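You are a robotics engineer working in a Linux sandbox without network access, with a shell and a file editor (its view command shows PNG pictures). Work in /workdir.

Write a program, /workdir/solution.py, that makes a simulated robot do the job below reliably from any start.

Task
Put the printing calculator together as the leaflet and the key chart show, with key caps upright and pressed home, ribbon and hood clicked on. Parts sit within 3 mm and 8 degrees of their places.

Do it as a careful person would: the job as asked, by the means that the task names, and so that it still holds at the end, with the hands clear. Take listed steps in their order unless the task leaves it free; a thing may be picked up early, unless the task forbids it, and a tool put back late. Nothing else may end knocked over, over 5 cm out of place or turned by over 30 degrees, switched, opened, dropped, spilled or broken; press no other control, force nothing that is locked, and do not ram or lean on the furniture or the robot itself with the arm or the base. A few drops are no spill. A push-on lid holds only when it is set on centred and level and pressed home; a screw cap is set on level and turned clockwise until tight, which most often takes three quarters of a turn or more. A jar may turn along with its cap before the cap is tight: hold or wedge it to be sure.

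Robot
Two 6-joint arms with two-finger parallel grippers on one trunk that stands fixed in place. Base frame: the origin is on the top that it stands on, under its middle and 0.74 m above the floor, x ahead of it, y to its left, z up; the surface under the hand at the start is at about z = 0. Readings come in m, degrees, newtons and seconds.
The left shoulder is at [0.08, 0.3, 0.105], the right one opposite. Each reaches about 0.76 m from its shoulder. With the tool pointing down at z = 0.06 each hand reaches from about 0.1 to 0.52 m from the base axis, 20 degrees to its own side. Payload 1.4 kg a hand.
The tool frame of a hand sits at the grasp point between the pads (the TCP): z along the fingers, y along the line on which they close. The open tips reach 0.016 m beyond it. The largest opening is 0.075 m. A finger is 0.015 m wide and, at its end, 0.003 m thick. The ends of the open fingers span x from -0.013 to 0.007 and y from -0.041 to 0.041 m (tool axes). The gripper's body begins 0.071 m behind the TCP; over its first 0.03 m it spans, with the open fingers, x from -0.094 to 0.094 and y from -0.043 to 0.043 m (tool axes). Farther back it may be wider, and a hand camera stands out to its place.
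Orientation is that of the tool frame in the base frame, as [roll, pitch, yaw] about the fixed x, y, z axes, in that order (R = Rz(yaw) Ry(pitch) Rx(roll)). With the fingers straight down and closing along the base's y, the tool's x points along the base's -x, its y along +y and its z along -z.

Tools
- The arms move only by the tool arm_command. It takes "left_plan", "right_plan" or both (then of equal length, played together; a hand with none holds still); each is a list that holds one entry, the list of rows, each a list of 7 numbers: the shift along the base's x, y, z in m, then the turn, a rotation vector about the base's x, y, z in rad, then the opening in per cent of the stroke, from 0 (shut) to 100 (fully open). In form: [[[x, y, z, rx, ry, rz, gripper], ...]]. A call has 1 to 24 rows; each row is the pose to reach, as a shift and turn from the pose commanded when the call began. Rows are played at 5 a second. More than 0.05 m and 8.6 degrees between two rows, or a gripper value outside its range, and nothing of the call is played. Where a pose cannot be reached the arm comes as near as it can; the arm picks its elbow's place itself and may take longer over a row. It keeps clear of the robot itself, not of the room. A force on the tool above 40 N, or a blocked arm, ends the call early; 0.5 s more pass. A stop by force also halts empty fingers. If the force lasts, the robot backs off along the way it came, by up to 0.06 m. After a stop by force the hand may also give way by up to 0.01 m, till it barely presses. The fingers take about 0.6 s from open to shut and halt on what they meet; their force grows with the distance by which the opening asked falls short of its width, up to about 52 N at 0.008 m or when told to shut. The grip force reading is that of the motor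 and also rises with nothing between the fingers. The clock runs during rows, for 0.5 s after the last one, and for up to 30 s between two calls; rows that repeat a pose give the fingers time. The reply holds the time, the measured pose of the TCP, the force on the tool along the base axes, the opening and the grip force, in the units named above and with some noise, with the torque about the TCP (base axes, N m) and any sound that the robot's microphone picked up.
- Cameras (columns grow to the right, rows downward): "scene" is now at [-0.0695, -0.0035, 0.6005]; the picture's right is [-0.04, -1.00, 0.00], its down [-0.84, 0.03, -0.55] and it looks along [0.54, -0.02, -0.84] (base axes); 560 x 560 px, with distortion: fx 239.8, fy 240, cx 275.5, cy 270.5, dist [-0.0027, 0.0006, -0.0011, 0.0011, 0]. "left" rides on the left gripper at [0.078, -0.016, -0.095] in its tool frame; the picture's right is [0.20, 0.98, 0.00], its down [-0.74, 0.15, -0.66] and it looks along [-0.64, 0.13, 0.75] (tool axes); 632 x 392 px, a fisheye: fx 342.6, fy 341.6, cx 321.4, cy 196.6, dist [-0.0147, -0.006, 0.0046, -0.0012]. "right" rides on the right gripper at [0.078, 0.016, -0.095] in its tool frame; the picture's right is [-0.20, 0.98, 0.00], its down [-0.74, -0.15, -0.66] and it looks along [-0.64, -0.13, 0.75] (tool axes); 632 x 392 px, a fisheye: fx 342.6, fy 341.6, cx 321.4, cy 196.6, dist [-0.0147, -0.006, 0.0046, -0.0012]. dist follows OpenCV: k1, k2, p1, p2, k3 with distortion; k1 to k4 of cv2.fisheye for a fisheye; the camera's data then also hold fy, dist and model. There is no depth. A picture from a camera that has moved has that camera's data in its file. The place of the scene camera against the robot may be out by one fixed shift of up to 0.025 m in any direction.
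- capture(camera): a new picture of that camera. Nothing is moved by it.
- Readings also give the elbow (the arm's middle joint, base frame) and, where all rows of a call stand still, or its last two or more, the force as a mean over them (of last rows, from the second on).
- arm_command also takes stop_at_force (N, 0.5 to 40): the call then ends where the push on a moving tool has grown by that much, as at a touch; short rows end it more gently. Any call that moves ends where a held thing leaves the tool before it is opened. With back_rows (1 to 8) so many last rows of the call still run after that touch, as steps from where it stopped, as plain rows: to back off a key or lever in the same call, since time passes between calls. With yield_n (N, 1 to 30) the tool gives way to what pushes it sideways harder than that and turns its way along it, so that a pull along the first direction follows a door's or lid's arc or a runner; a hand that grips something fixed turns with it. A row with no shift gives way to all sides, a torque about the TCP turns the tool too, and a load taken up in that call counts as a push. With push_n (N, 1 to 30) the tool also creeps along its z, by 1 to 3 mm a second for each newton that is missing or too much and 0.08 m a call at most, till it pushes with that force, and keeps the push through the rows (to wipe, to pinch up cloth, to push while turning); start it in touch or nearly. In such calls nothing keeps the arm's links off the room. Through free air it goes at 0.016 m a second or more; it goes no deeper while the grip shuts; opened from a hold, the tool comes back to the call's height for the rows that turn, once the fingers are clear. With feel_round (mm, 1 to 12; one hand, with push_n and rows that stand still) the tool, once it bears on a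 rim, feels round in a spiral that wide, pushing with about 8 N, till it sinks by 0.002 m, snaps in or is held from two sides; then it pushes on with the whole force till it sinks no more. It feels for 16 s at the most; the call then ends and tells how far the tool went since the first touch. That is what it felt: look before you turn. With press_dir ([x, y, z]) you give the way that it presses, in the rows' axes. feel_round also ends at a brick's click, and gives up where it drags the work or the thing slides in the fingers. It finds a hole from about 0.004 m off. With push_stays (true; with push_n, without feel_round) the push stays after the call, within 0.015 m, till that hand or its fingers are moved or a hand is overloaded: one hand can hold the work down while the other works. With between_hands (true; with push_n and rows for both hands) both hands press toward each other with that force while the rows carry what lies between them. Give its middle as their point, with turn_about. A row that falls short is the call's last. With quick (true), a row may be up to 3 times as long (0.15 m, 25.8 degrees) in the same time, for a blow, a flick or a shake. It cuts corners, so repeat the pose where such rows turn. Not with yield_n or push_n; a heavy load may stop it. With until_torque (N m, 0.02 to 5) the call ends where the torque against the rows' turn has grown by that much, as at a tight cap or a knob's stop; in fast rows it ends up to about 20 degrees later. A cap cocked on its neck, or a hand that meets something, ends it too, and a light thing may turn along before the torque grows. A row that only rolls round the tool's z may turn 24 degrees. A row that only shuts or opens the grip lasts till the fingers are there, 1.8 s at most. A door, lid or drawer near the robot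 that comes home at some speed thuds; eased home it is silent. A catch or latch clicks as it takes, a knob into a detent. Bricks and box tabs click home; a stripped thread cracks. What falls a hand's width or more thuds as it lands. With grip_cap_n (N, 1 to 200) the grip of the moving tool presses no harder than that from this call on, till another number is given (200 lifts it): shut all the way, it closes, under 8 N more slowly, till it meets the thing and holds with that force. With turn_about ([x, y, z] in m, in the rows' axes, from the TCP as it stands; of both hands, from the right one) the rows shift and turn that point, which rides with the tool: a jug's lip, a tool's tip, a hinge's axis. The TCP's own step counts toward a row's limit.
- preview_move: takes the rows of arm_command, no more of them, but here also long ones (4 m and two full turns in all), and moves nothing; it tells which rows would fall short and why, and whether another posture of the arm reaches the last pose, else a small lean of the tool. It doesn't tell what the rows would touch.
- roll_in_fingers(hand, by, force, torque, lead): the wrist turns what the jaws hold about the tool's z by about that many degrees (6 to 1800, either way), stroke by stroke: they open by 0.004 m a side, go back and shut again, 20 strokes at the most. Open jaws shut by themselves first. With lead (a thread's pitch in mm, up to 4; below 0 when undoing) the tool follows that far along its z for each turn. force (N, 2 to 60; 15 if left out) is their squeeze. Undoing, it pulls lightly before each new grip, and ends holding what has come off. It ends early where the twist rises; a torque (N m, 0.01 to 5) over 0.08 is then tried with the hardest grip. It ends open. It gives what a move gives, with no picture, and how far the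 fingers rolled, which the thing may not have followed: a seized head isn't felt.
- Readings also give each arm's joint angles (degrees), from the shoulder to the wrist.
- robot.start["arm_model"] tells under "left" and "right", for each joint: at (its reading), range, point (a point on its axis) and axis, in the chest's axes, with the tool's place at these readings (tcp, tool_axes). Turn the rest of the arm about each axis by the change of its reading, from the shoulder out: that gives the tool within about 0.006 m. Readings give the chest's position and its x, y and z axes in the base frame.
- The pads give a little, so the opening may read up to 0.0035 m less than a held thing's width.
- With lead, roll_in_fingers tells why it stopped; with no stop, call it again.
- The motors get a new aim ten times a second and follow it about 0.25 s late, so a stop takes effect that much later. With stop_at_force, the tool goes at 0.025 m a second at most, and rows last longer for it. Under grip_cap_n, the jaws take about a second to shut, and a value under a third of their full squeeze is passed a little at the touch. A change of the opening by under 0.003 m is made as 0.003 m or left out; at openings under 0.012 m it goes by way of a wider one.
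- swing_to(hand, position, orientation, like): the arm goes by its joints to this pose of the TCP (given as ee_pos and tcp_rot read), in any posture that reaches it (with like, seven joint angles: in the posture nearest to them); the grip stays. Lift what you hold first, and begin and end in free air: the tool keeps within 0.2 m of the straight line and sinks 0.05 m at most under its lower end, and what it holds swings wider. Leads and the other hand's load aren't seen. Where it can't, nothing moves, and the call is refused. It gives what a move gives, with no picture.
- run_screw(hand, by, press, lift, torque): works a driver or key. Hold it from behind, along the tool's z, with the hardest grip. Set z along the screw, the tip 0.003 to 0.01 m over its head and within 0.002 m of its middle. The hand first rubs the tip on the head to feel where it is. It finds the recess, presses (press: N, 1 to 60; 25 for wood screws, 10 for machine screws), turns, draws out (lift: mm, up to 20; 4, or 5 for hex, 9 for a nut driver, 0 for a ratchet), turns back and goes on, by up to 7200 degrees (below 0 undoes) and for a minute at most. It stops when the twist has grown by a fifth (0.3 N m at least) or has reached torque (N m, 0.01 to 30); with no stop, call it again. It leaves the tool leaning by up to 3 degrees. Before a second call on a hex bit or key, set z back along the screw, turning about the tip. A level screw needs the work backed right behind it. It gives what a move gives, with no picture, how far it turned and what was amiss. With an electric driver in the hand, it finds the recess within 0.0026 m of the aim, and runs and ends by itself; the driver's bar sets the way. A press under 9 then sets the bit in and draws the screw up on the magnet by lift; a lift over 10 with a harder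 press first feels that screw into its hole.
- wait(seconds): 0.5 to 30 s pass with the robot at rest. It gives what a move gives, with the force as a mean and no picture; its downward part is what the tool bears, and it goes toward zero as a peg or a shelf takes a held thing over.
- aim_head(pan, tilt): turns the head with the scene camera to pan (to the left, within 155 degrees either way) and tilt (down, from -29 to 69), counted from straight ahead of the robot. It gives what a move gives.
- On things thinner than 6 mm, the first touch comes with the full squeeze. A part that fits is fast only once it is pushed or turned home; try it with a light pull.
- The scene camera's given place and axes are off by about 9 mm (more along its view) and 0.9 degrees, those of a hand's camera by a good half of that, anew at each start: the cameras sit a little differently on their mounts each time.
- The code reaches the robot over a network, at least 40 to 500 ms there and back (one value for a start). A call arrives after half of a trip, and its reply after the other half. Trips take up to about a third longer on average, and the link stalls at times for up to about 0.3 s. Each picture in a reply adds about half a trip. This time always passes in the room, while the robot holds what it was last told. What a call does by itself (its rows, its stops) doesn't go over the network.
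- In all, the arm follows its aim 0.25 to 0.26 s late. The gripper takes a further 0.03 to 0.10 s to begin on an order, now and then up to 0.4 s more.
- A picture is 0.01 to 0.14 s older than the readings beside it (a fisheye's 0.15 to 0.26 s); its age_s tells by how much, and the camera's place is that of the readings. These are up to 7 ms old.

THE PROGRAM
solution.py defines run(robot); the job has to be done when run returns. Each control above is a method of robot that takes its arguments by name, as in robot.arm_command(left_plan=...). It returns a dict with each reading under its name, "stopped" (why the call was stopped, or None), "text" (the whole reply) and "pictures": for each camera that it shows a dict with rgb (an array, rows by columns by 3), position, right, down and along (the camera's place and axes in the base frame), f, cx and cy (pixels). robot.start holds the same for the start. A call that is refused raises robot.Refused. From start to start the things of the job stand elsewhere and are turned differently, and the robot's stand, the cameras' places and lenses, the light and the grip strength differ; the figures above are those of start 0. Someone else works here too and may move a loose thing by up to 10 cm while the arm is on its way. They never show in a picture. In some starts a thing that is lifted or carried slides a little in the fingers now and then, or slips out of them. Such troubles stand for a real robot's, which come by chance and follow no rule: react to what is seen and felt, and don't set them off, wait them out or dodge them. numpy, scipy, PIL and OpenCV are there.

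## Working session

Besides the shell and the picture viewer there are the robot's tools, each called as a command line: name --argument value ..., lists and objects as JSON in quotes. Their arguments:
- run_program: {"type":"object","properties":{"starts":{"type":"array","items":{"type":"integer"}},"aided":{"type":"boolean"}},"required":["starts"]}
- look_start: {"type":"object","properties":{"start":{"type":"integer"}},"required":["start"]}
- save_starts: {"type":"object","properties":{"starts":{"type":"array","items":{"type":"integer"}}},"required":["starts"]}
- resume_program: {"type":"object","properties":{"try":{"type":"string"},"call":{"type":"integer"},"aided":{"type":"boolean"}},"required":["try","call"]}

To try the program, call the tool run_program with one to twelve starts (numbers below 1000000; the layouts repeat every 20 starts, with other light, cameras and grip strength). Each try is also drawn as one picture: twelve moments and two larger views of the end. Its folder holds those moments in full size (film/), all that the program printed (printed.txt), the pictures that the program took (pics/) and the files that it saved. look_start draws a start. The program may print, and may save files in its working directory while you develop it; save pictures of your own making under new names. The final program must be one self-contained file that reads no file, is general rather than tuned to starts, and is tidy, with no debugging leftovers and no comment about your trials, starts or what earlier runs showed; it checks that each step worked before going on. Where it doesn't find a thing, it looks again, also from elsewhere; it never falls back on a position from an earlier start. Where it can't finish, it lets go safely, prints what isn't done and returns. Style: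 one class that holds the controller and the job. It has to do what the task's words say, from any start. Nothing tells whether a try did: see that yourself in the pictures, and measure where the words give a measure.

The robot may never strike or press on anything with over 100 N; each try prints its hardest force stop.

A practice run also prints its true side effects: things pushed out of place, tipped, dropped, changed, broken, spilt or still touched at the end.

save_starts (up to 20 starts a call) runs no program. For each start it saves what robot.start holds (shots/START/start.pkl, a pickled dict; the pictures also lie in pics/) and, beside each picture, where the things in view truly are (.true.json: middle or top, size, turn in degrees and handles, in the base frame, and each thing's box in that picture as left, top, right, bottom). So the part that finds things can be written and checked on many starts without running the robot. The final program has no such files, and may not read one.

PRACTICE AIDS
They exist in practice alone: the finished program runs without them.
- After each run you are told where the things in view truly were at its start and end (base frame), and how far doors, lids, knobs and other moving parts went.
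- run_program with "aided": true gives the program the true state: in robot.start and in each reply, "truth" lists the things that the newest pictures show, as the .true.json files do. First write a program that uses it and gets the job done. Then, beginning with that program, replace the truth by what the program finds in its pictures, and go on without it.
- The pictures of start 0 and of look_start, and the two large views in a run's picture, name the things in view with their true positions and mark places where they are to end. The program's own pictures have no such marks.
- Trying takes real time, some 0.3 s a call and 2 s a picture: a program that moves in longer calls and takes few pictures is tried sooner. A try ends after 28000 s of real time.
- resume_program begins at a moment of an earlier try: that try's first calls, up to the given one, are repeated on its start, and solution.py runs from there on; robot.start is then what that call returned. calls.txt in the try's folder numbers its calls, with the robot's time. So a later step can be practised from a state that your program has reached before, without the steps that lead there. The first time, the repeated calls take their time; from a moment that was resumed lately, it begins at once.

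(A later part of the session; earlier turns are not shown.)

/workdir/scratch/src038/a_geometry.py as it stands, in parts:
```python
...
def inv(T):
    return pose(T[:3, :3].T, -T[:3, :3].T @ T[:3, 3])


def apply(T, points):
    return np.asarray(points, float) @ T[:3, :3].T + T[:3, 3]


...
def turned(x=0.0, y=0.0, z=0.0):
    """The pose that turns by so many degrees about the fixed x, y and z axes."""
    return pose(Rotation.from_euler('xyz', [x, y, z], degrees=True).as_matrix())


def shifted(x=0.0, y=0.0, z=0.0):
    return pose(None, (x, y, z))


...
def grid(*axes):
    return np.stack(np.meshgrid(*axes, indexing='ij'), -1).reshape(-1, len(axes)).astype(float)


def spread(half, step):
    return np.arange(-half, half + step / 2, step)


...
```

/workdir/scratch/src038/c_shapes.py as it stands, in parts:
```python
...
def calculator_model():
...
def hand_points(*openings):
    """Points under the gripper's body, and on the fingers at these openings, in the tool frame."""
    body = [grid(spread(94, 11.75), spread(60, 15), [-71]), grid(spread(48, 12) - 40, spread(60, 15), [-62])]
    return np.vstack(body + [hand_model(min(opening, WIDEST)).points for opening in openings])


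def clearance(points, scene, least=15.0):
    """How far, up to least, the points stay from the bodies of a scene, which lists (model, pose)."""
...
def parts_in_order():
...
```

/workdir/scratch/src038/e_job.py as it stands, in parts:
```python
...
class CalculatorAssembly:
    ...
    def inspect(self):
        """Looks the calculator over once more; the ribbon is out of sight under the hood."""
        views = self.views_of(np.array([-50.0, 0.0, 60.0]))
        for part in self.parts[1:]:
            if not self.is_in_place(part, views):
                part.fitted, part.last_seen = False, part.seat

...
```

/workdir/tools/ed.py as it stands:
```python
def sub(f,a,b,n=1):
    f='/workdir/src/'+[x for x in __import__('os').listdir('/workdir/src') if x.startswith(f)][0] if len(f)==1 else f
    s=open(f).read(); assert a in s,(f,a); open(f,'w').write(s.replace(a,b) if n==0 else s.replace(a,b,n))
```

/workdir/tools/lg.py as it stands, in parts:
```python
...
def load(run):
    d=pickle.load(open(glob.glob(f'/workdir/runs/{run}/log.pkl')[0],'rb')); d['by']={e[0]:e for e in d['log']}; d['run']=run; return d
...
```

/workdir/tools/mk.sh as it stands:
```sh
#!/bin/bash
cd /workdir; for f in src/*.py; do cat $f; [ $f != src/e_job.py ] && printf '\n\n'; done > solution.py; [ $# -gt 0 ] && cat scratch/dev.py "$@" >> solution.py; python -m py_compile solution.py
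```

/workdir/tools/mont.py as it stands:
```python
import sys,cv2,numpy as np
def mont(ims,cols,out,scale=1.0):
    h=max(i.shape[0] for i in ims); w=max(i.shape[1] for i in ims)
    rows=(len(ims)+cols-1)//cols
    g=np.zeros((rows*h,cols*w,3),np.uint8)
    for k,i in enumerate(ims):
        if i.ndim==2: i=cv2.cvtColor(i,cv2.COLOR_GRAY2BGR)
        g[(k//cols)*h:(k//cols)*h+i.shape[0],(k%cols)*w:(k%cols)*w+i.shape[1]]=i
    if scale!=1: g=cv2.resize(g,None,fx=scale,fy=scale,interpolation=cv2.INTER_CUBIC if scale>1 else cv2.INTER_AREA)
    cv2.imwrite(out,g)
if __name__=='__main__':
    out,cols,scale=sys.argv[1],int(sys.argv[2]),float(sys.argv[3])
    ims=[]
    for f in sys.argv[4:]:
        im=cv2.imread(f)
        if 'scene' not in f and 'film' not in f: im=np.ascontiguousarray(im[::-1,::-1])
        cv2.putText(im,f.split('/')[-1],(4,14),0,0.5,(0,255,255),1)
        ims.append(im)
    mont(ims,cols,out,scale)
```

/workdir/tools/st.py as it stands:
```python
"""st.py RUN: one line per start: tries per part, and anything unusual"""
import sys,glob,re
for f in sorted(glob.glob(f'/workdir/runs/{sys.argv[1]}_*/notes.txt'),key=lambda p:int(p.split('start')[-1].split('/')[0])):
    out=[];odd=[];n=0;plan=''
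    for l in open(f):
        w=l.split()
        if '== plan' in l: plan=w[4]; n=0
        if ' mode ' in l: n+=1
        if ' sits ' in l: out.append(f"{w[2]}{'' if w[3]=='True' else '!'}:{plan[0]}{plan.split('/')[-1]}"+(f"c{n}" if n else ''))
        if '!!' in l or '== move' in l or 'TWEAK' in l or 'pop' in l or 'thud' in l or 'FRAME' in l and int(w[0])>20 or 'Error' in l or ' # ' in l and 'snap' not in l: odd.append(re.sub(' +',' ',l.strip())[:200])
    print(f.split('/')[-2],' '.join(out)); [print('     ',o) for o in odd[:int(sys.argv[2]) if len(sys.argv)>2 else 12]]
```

```bash
cd /workdir && cat > scratch/t5.py <<'E'
import sys; sys.path.insert(0,'/workdir/tools')
from lg import *
np.set_printoptions(suppress=True,precision=2,linewidth=220)
C=calculator_model(); P=parts_in_order()
for run in ('028_start4','038_start11'):
  d=load(run)
  for e in d['log']:
    r=e[3]
    if 'leant' in r['text']:
        h='right' if 'right forearm' in r['text'] or 'right hand' in r['text'] else 'left'
        m=[m for m in d['views'] if m['n']<e[0] and m['hand']==h][-1]
        rd=lambda r:shifted(*np.array(r[h+'_ee_pos'])*1000)@turned(*r[h+'_tcp_rot'])
        prev=[x[3] for x in d['log'] if x[0]<m['n'] and h+'_ee_pos' in x[3]][-1]
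        T=inv(m['frame'])@m['eye']@inv(rd(prev))@rd(r)
        sc=[(C,np.eye(4))]+[(p.model,p.seat) for p in P if p.name in m['fitted']]
        print(run,e[0],[l[-30:] for l in r['text'].split('\n') if 'lean' in l],T[:3,3],T[:3,2],'hand',round(clearance(apply(T,hand_points(17,26)),sc,60),1),
          [(z,[round(float(clearance(apply(T,grid([x],spread(45,15),[z])),sc,60))) for x in (-94,94)]) for z in (-71,-86,-101,-116,-131)])
        print('    ',r[h+'_joint angles'],r[h+'_elbow'],r[h+'_ft_force'],r[h+'_torque'])
E
python scratch/t5.py; python -c "
import sys; sys.path.insert(0,'/workdir/tools')
from mont import mont; import inspect; print(inspect.getsource(mont))"
```

```text
028_start4 248 ['leant on something, up to 11 N'] [ -27.74 -216.12   34.33] [ 0.01 -0.6  -0.8 ] hand 15.9 [(-71, [16, 60]), (-86, [8, 60]), (-101, [10, 60]), (-116, [12, 60]), (-131, [10, 60])]
     [39.0, 31.3, 0.0, 102.5, 72.3, 115.9, -44.2] [0.182, -0.2009, 0.3311] [1.5, -0.2, 2.5] [-0.05, 0.14, 0.04]
028_start4 249 ['leant on something, up to 11 N'] [ -27.75 -216.12   34.43] [ 0.01 -0.6  -0.8 ] hand 15.9 [(-71, [16, 60]), (-86, [8, 60]), (-101, [10, 60]), (-116, [12, 60]), (-131, [11, 60])]
     [39.0, 31.3, 0.0, 102.5, 72.3, 115.9, -44.2] [0.182, -0.2009, 0.3311] [0.3, -0.3, 1.5] [-0.06, 0.06, -0.01]
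028_start4 250 [' leant on something, up to 7 N'] [ -27.45 -216.22   34.55] [ 0.01 -0.6  -0.8 ] hand 16.1 [(-71, [16, 60]), (-86, [8, 60]), (-101, [10, 60]), (-116, [12, 60]), (-131, [10, 60])]
     [39.0, 31.3, 0.0, 102.5, 72.2, 116.0, -44.3] [0.182, -0.2009, 0.3311] [-0.1, -0.4, 1.2] [-0.03, 0.03, -0.01]
028_start4 251 [' leant on something, up to 6 N'] [ -31.55 -217.79   58.7 ] [-0.   -0.61 -0.79] hand 18.4 [(-71, [18, 60]), (-86, [20, 60]), (-101, [22, 60]), (-116, [20, 60]), (-131, [31, 60])]
     [39.1, 29.3, 0.0, 100.2, 77.9, 116.0, -44.4] [0.176, -0.206, 0.335] [0.0, 0.7, 0.5] [0.02, -0.02, 0.0]
038_start11 319 ['leant on something, up to 11 N'] [ -22.58 -216.35   33.89] [-0.  -0.6 -0.8] hand 16.6 [(-71, [17, 60]), (-86, [8, 60]), (-101, [9, 60]), (-116, [12, 60]), (-131, [9, 60])]
     [38.5, 33.0, 0.0, 99.9, 74.7, 116.9, -46.4] [0.188, -0.1981, 0.3262] [-0.2, 0.8, 2.1] [-0.08, 0.09, -0.04]
038_start11 320 ['leant on something, up to 10 N'] [ -22.38 -216.46   33.9 ] [-0.   -0.59 -0.8 ] hand 16.7 [(-71, [17, 60]), (-86, [8, 60]), (-101, [9, 60]), (-116, [12, 60]), (-131, [10, 60])]
     [38.5, 33.0, 0.0, 99.9, 74.6, 116.9, -46.5] [0.1881, -0.1981, 0.3269] [0.5, -0.2, 0.2] [-0.03, 0.08, 0.03]
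038_start11 321 [' leant on something, up to 6 N'] [ -22.35 -216.25   33.41] [-0.   -0.59 -0.8 ] hand 16.5 [(-71, [17, 60]), (-86, [8, 60]), (-101, [9, 60]), (-116, [12, 60]), (-131, [9, 60])]
     [38.5, 32.9, 0.0, 100.0, 74.4, 116.9, -46.5] [0.1881, -0.1981, 0.3269] [1.1, 0.2, 2.6] [-0.03, 0.07, 0.0]
038_start11 322 [' leant on something, up to 6 N'] [ -26.3  -218.93   56.67] [-0.01 -0.6  -0.8 ] hand 19.5 [(-71, [19, 60]), (-86, [18, 60]), (-101, [23, 60]), (-116, [18, 60]), (-131, [30, 60])]
     [38.5, 30.8, 0.0, 98.1, 79.5, 116.9, -46.6] [0.1812, -0.2031, 0.3319] [0.8, -0.1, -0.6] [-0.01, 0.01, 0.0]
def mont(ims,cols,out,scale=1.0):
    h=max(i.shape[0] for i in ims); w=max(i.shape[1] for i in ims)
    rows=(len(ims)+cols-1)//cols
    g=np.zeros((rows*h,cols*w,3),np.uint8)
    for k,i in enumerate(ims):
        if i.ndim==2: i=cv2.cvtColor(i,cv2.COLOR_GRAY2BGR)
        g[(k//cols)*h:(k//cols)*h+i.shape[0],(k%cols)*w:(k%cols)*w+i.shape[1]]=i
    if scale!=1: g=cv2.resize(g,None,fx=scale,fy=scale,interpolation=cv2.INTER_CUBIC if scale>1 else cv2.INTER_AREA)
    cv2.imwrite(out,g)
```

View /workdir/runs/038_start11/film.png

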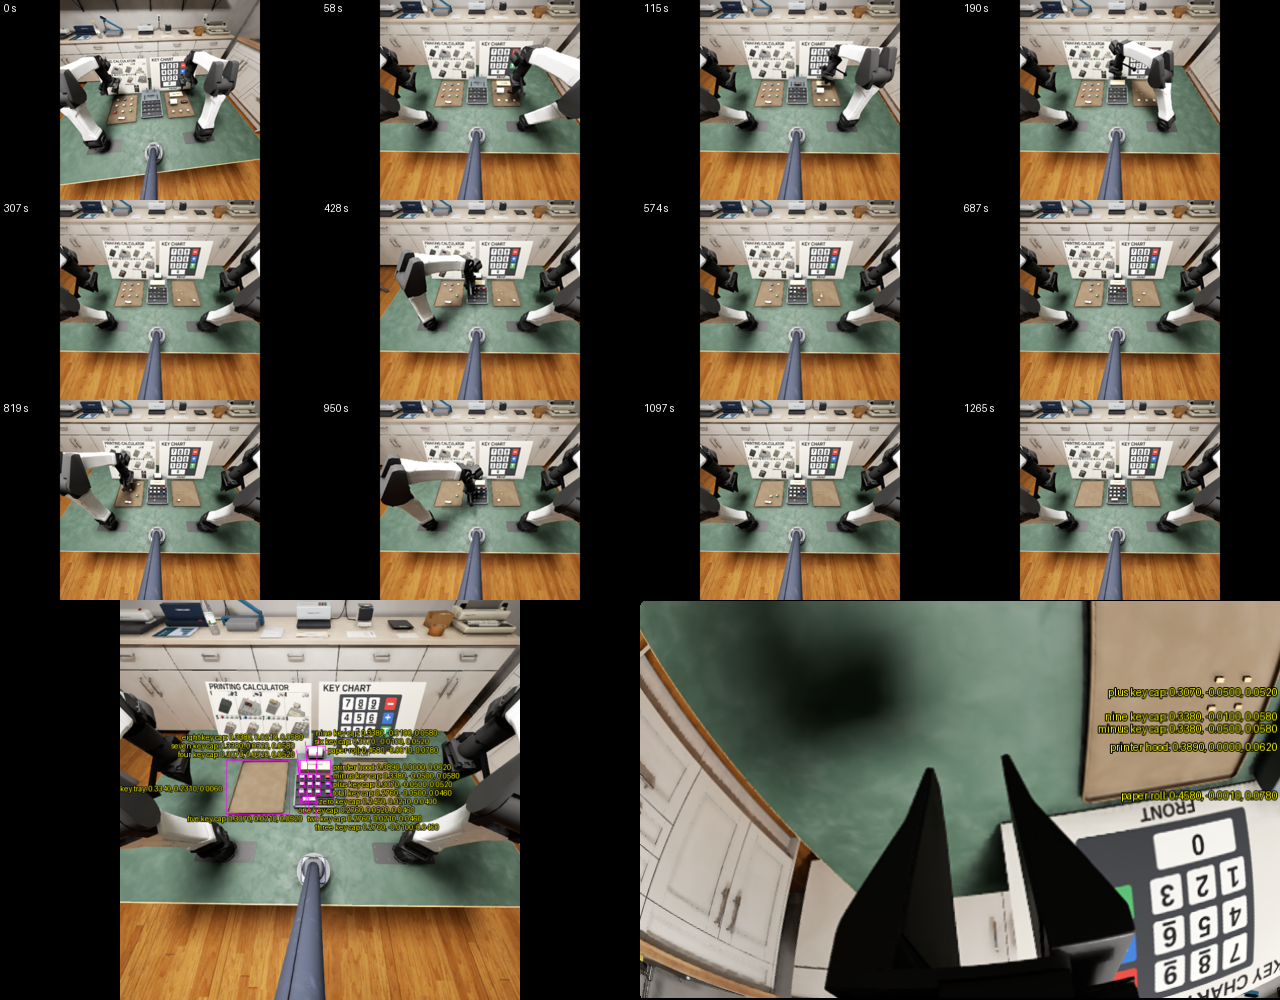

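```bash
cd /workdir && python - <<'E'
import sys; sys.path.insert(0,'tools')
from ed import sub
sub('c','''    """Points under the gripper's body, and on the fingers at these openings, in the tool frame."""
    body = [grid(spread(94, 11.75), spread(60, 15), [-71]), grid(spread(48, 12) - 40, spread(60, 15), [-62])]
''','''    """Points round the gripper's body, and on the fingers at these openings, in the tool frame."""
    body = [grid(spread(94, 11.75), spread(60, 15), [-71]), grid(spread(48, 12) - 40, spread(60, 15), [-62]),
            grid((-105, 105), spread(60, 15), spread(30, 15) - 116)]
''')
E
tools/mk.sh; python scratch/t5.py | cut -c1-130 | grep leant; tools/mk.sh scratch/e7.py scratch/slip.py
```

```text
028_start4 248 ['leant on something, up to 11 N'] [ -27.74 -216.12   34.33] [ 0.01 -0.6  -0.8 ] hand -0.9 [(-71, [16, 60]), (-86, 
028_start4 249 ['leant on something, up to 11 N'] [ -27.75 -216.12   34.43] [ 0.01 -0.6  -0.8 ] hand -0.9 [(-71, [16, 60]), (-86, 
028_start4 250 [' leant on something, up to 7 N'] [ -27.45 -216.22   34.55] [ 0.01 -0.6  -0.8 ] hand -0.8 [(-71, [16, 60]), (-86, 
028_start4 251 [' leant on something, up to 6 N'] [ -31.55 -217.79   58.7 ] [-0.   -0.61 -0.79] hand 12.9 [(-71, [18, 60]), (-86, 
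038_start11 319 ['leant on something, up to 11 N'] [ -22.58 -216.35   33.89] [-0.  -0.6 -0.8] hand -0.8 [(-71, [17, 60]), (-86, [8
038_start11 320 ['leant on something, up to 10 N'] [ -22.38 -216.46   33.9 ] [-0.   -0.59 -0.8 ] hand -0.7 [(-71, [17, 60]), (-86,
038_start11 321 [' leant on something, up to 6 N'] [ -22.35 -216.25   33.41] [-0.   -0.59 -0.8 ] hand -0.9 [(-71, [17, 60]), (-86,
038_start11 322 [' leant on something, up to 6 N'] [ -26.3  -218.93   56.67] [-0.01 -0.6  -0.8 ] hand 11.4 [(-71, [19, 60]), (-86,
```

run_program --starts '[11,13]' --aided true

```text
start 11: the program ran to its end; ended at 1275 s after 649 calls; force stops 0; side effects: none; picture: runs/039_start11/film.png
truly, at the start (base frame, m): paper roll middle [0.34, -0.185, 0.028], turned -90.0 degrees; zero key cap middle [0.236, 0.229, 0.011], turned -97.0 degrees; one key cap middle [0.354, 0.232, 0.011], turned -90.0 degrees; two key cap middle [0.255, -0.17, 0.011], turned 6.0 degrees; three key cap middle [0.415, 0.173, 0.011], turned -93.0 degrees; four key cap middle [0.294, 0.231, 0.011], turned -176.0 degrees; five key cap middle [0.412, 0.293, 0.011], turned -96.0 degrees; six key cap middle [0.255, -0.29, 0.011], turned -90.0 degrees; seven key cap middle [0.355, 0.172, 0.011], turned 8.0 degrees; eight key cap middle [0.255, -0.23, 0.011], turned -93.0 degrees; nine key cap middle [0.352, 0.292, 0.011], turned -175.0 degrees; total key cap middle [0.295, 0.171, 0.011], turned -95.0 degrees; plus key cap middle [0.414, 0.233, 0.011], turned -88.0 degrees; minus key cap middle [0.292, 0.291, 0.011], turned 9.0 degrees; ribbon cassette middle [0.34, -0.285, 0.012], turned -90.0 degrees; printer hood middle [0.423, -0.23, 0.016], turned -90.0 degrees
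truly, at the end (base frame, m): paper roll middle [0.458, 0.0, 0.078], turned -90.0 degrees; zero key cap middle [0.245, 0.021, 0.04], turned -89.0 degrees; one key cap middle [0.276, 0.052, 0.046], turned -90.0 degrees; two key cap middle [0.276, 0.021, 0.046], turned -90.0 degrees; three key cap middle [0.276, -0.01, 0.046], turned -90.0 degrees; four key cap middle [0.307, 0.052, 0.052], turned -90.0 degrees; five key cap middle [0.307, 0.021, 0.052], turned -90.0 degrees; six key cap middle [0.307, -0.01, 0.052], turned -90.0 degrees; seven key cap middle [0.338, 0.052, 0.058], turned -90.0 degrees; eight key cap middle [0.338, 0.021, 0.058], turned -89.0 degrees; nine key cap middle [0.338, -0.01, 0.058], turned -90.0 degrees; total key cap middle [0.276, -0.05, 0.046], turned -89.0 degrees; plus key cap middle [0.307, -0.05, 0.052], turned -90.0 degrees; minus key cap middle [0.338, -0.05, 0.058], turned -90.0 degrees; printer hood middle [0.389, 0.0, 0.062], turned -90.0 degrees; key tray middle [0.334, 0.232, 0.006], turned -89.0 degrees
setback: 6 has slipped out of the fingers
setback: the fingers do not get round 6
setback: 3 has slipped out of the fingers
the calculator is put together
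calls 649 pictures 168 cpu 288 clock 1275.3

start 13: the program ran to its end; ended at 1580 s after 724 calls; force stops 0; side effects: none; picture: runs/039_start13/film.png
truly, at the start (base frame, m): paper roll middle [0.34, -0.085, 0.028], turned -90.0 degrees; zero key cap middle [0.236, 0.338, 0.011], turned -96.0 degrees; one key cap middle [0.354, 0.342, 0.011], turned -89.0 degrees; two key cap middle [0.255, -0.07, 0.011], turned 6.0 degrees; three key cap middle [0.416, 0.285, 0.011], turned -92.0 degrees; four key cap middle [0.294, 0.34, 0.011], turned -175.0 degrees; five key cap middle [0.411, 0.405, 0.011], turned -95.0 degrees; six key cap middle [0.255, -0.19, 0.011], turned -90.0 degrees; seven key cap middle [0.356, 0.283, 0.011], turned 9.0 degrees; eight key cap middle [0.255, -0.13, 0.011], turned -93.0 degrees; nine key cap middle [0.351, 0.402, 0.011], turned -174.0 degrees; total key cap middle [0.296, 0.28, 0.011], turned -94.0 degrees; plus key cap middle [0.414, 0.345, 0.011], turned -87.0 degrees; minus key cap middle [0.291, 0.4, 0.011], turned 10.0 degrees; ribbon cassette middle [0.34, -0.185, 0.012], turned -90.0 degrees; printer hood middle [0.423, -0.13, 0.016], turned -90.0 degrees
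truly, at the end (base frame, m): paper roll middle [0.458, 0.099, 0.078], turned -90.0 degrees; zero key cap middle [0.245, 0.121, 0.04], turned -90.0 degrees; one key cap middle [0.276, 0.152, 0.046], turned -90.0 degrees; two key cap middle [0.276, 0.121, 0.046], turned -89.0 degrees; three key cap middle [0.276, 0.09, 0.046], turned -90.0 degrees; four key cap middle [0.307, 0.152, 0.052], turned -89.0 degrees; five key cap middle [0.307, 0.121, 0.052], turned -90.0 degrees; six key cap middle [0.307, 0.09, 0.052], turned -89.0 degrees; seven key cap middle [0.338, 0.152, 0.058], turned -90.0 degrees; eight key cap middle [0.338, 0.121, 0.058], turned -90.0 degrees; nine key cap middle [0.338, 0.09, 0.058], turned -90.0 degrees; total key cap middle [0.276, 0.05, 0.046], turned -90.0 degrees; plus key cap middle [0.307, 0.05, 0.052], turned -90.0 degrees; minus key cap middle [0.338, 0.05, 0.058], turned -91.0 degrees; printer hood middle [0.389, 0.1, 0.062], turned -90.0 degrees; key tray middle [0.334, 0.342, 0.006], turned -88.0 degrees
setback: roll is sliding out of the fingers
setback: 6 has slipped out of the fingers
the calculator is put together
calls 724 pictures 174 cpu 371 clock 1580.3
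```

```bash
cd /workdir && python tools/st.py 039 30 | cut -c1-170; awk '$1>=85 && $1<=160' runs/039_start13/notes.txt | cut -c1-170
```

```text
039_start11 ribbon:r20c1 hood:r20c1 roll:r20c1 7:l10c2 8:r20c1 9:l20c1 -:l20c1 4:l10c1 5:l10c1 6:r20c1 +:l20c2 1!:l10 1!:l10 1!:l10 1:l20c1 2:r10c1 3:l20c1 T:l20c2 0:l10c
      258 TWEAK slip 6 carry 0.55
      260 !! set_on 6 has slipped out of the fingers
      270 == move 6 r-90/-12 spare 24 merit -24 [-113.22 -98.43 7.29] [-10.9 89.39 -0.78] tool -80/-12 -> 0/-12 at [ -58. -190. 12.3] left 40
      294 == move 6 r180/-12 spare 16 merit -0 [ -58.46 -187.86 12.77] [147.57 -86.46 121.36] tool 89/-15 -> 90/36 at [ -58. -190. 14.24] left 17
      322 # arm_command None ['right hand out of reach, approached as far as the arm can: row 1 (row 1: joint 6 at its end (1 is at the shoulder); short by 0.007 m and 1.
      324 # arm_command None ['right hand out of reach, approached as far as the arm can: row 2 (row 2: joint 6 at its end (1 is at the shoulder); short by 0.007 m and 1.
      326 # arm_command None ['right hand out of reach, approached as far as the arm can: row 2 (row 2: joint 6 at its end (1 is at the shoulder); short by 0.007 m and 1.
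      328 # arm_command None ['right hand out of reach, approached as far as the arm can: row 1 (row 1: joint 6 at its end (1 is at the shoulder); short by 0.006 m and 1.
      330 !! pick_up the fingers do not get round 6
      340 == move 6 r-90/0 spare 16 merit 22 [ -60.17 -197.48 9.78] [ 0. 0. 165.05] tool 75/0 -> -90/0 at [ -58. -190. 10.3] left 0
      428 TWEAK slip 1 carry 0.99
      430 !! set_on 1 has slipped out of the fingers
      450 == move 1 l-0/36 spare 24 merit 3 [-110.58 41.85 33.05] [-171.14 -87.84 151.2 ] tool -20/38 -> -0/-12 at [-64.6 218.04 14.24] left 8
      534 TWEAK slip 3 carry 0.63
      536 !! set_on 3 has slipped out of the fingers
      546 == move 3 l-0/-12 spare 10 merit 9 [-116.75 70.95 34.76] [ 3.37 75.69 32.85] tool 30/2 -> -0/36 at [-64.6 218.04 14.24] left 8
039_start13 ribbon:r30c2 hood:r30c1 roll:r30c1 7:l10c1 8!:r30 8!:r30 8!:r30 8:l0c2 9:l10c1 -:l10c1 4:l10c1 5:l10c1 6:l5c1 +!:l10 +!:l10 +!:l10 +:r10c1 1:l10c2 2:r20c1 3:l
      94 !! pick_up roll is sliding out of the fingers
      167 TWEAK slip 8 carry 0.85
      169 !! set_on 8 has slipped out of the fingers
      172 # arm_command None ['right hand out of reach, approached as far as the arm can: row 2 (row 2: joint 4 at its end (1 is at the shoulder); short by 0.013 m and 0.
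      190 == move 8 l-0/36 spare 16 merit -38 [-50.86 36.82 43.95] [-179.7 -0.41 96.17] tool -84/36 -> 90/-24 at [ -2.67 202.06 14.34] left 49
      215 == move 8 l-0/-24 spare 24 merit 18 [ 1.43 207.41 12.13] [-101.54 89.6 169.2 ] tool -89/-24 -> -0/36 at [ -2.67 202.06 13.61] left 5
      373 TWEAK slip 6 carry 0.47
      375 !! set_on 6 has slipped out of the fingers
      385 == move 6 r90/36 spare 24 merit -34 [-71.63 -97.02 5.49] [-179.22 0.54 -179.52] tool 90/35 -> -90/-36 at [ -58.61 -187.61 13.84] left 45
      410 == move 6 r180/-12 spare 16 merit -0 [ -56.59 -186.79 12.65] [126.44 -89.3 143.39] tool 90/-12 -> 90/36 at [ -58.61 -187.61 14.24] left 17
      470 TWEAK slip + carry 0.9
      472 !! set_on + has slipped out of the fingers
      493 == move + r180/-12 spare 24 merit 1 [-63.9 -51.3 43.76] [-173.95 -67.14 172.96] tool 179/-35 -> -0/36 at [ -28.61 -187.87 14.24] left 8
      525 == move + r90/36 spare 24 merit -26 [ -35.96 -185.34 9.97] [-179.58 0.82 88.3 ] tool -2/36 -> -90/-36 at [ -28.61 -187.87 13.84] left 45
      548 == move + r180/-12 spare 24 merit 8 [ -26.24 -186.46 12.09] [143.97 -89.67 130.05] tool 94/-12 -> -0/36 at [ -28.61 -187.87 14.24] left 8
94 !! pick_up roll is sliding out of the fingers
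96 suspects [([16.0, 26.0, 99.0], [10.0, 24.0, 106.0], 2), ([-9.0, -188.0, 26.0], [-9.0, -188.0, 34.0], 2)]
102 tumbled 0.41 0.55 0 [ 26.7    7.35 119.73] [ 92.24 -13.06 -53.65]
102 scan T:0.90 7:0.91 1:0.93 3:0.90 +:0.87 4:0.73 5:0.77 6:0.74 -:0.62
102 scan 9:0.88 2:0.63
109 tumbled 0.68 0.94 1 [  -7.65 -186.37   27.72] [0.3  0.04 0.08]
109 scan roll:0.77
109 scan 2:0.88 roll:0.60
111 == plan roll r90/30 spare 24 merit 35 [  -8.03 -185.96   27.88] [0.   0.   0.34]
113 scan roll:0.72
118 picked q 0.85 0.85 [-0.34  0.66  0.06] 47.6
121   off [-0.54  3.15 44.68 -0.58  1.85 -0.17] inhand [1.06 0.04 2.98 0.45] q 0.91 0.91 reg 0.80 393 F [-0.7, 0.4, -1.5]
123   off [ 1.29 -0.91 41.51 -0.17  0.8   0.26] inhand [1.06 0.   3.01 0.42] q 0.93 0.93 reg 0.77 349 F [1.1, 1.5, -1.4]
124   mode c
125   off [ 1.14 -1.62 28.45  0.05 -0.23 -0.03] inhand [ 1.03 -0.01  3.04  0.37] q 0.91 0.91 reg 0.76 297 F [0.8, 0.3, 0.0]
127   off [-0.45 -0.86  0.87  0.42 -0.86 -0.11] inhand [1.04 0.03 3.08 0.4 ] q 0.71 0.71 reg 0.66 143 F [0.8, 0.6, 1.3]
127   pressed True
131 sits roll True [ 0.54 -1.62  0.3   0.06 -0.05  0.12] q 0.59 0.59 reg 0.68 305
134 == plan 7 l-0/10 spare 24 merit 39 [  4.42 185.25  10.36] [ 0.    0.   99.27]
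136 scan +:0.94 T:0.93 7:0.91 3:0.84 0:0.84 5:0.83 9:0.81
142 picked q 0.78 0.93 [-0.1  -1.57  0.13] 16.1
145   off [ 1.51 -1.91 29.49 -0.13  0.23  0.1 ] inhand [-1.03  0.36 -2.09  1.21] q 0.89 0.77 reg 0.69 510 F [-0.5, 0.8, 0.5]
147   off [ 1.01  0.5  12.11  0.02  0.26 -0.54] inhand [-1.05  0.3  -2.15  1.22] q 0.93 0.80 reg 0.73 550 F [-0.7, 0.7, 0.8]
148   mode c
149   off [ 0.97 -0.04  0.75 -0.08 -0.72 -0.04] inhand [-1.13  0.26 -2.28  0.84] q 0.89 0.78 reg 0.67 499 F [0.1, 0.2, 4.3]
150    # arm_command None ['heard: snap']
150   pressed True
154 sits 7 True [ 0.32 -0.06 -0.52 -0.13 -0.72 -0.1 ] q 0.91 0.90 reg 0.64 496
157 == plan 8 r-0/30 spare 24 merit 36 [ -95.18 -232.91   10.22] [ 0.    0.   -2.89]
159 scan 8:0.87 2:0.83
```

```bash
cd /workdir && tools/mk.sh && cp -r src scratch/src040 && cp solution.py scratch/final040.py && tail -5 solution.py && grep -c "development only" solution.py; md5sum solution.py
```

```text
        print('not done, still to be fitted: ' + ' '.join(missing) if missing else 'the calculator is put together')


def run(robot):
    CalculatorAssembly(robot).assemble()
0
42b7f80f551f5384372c16a9deb19746  solution.py
```

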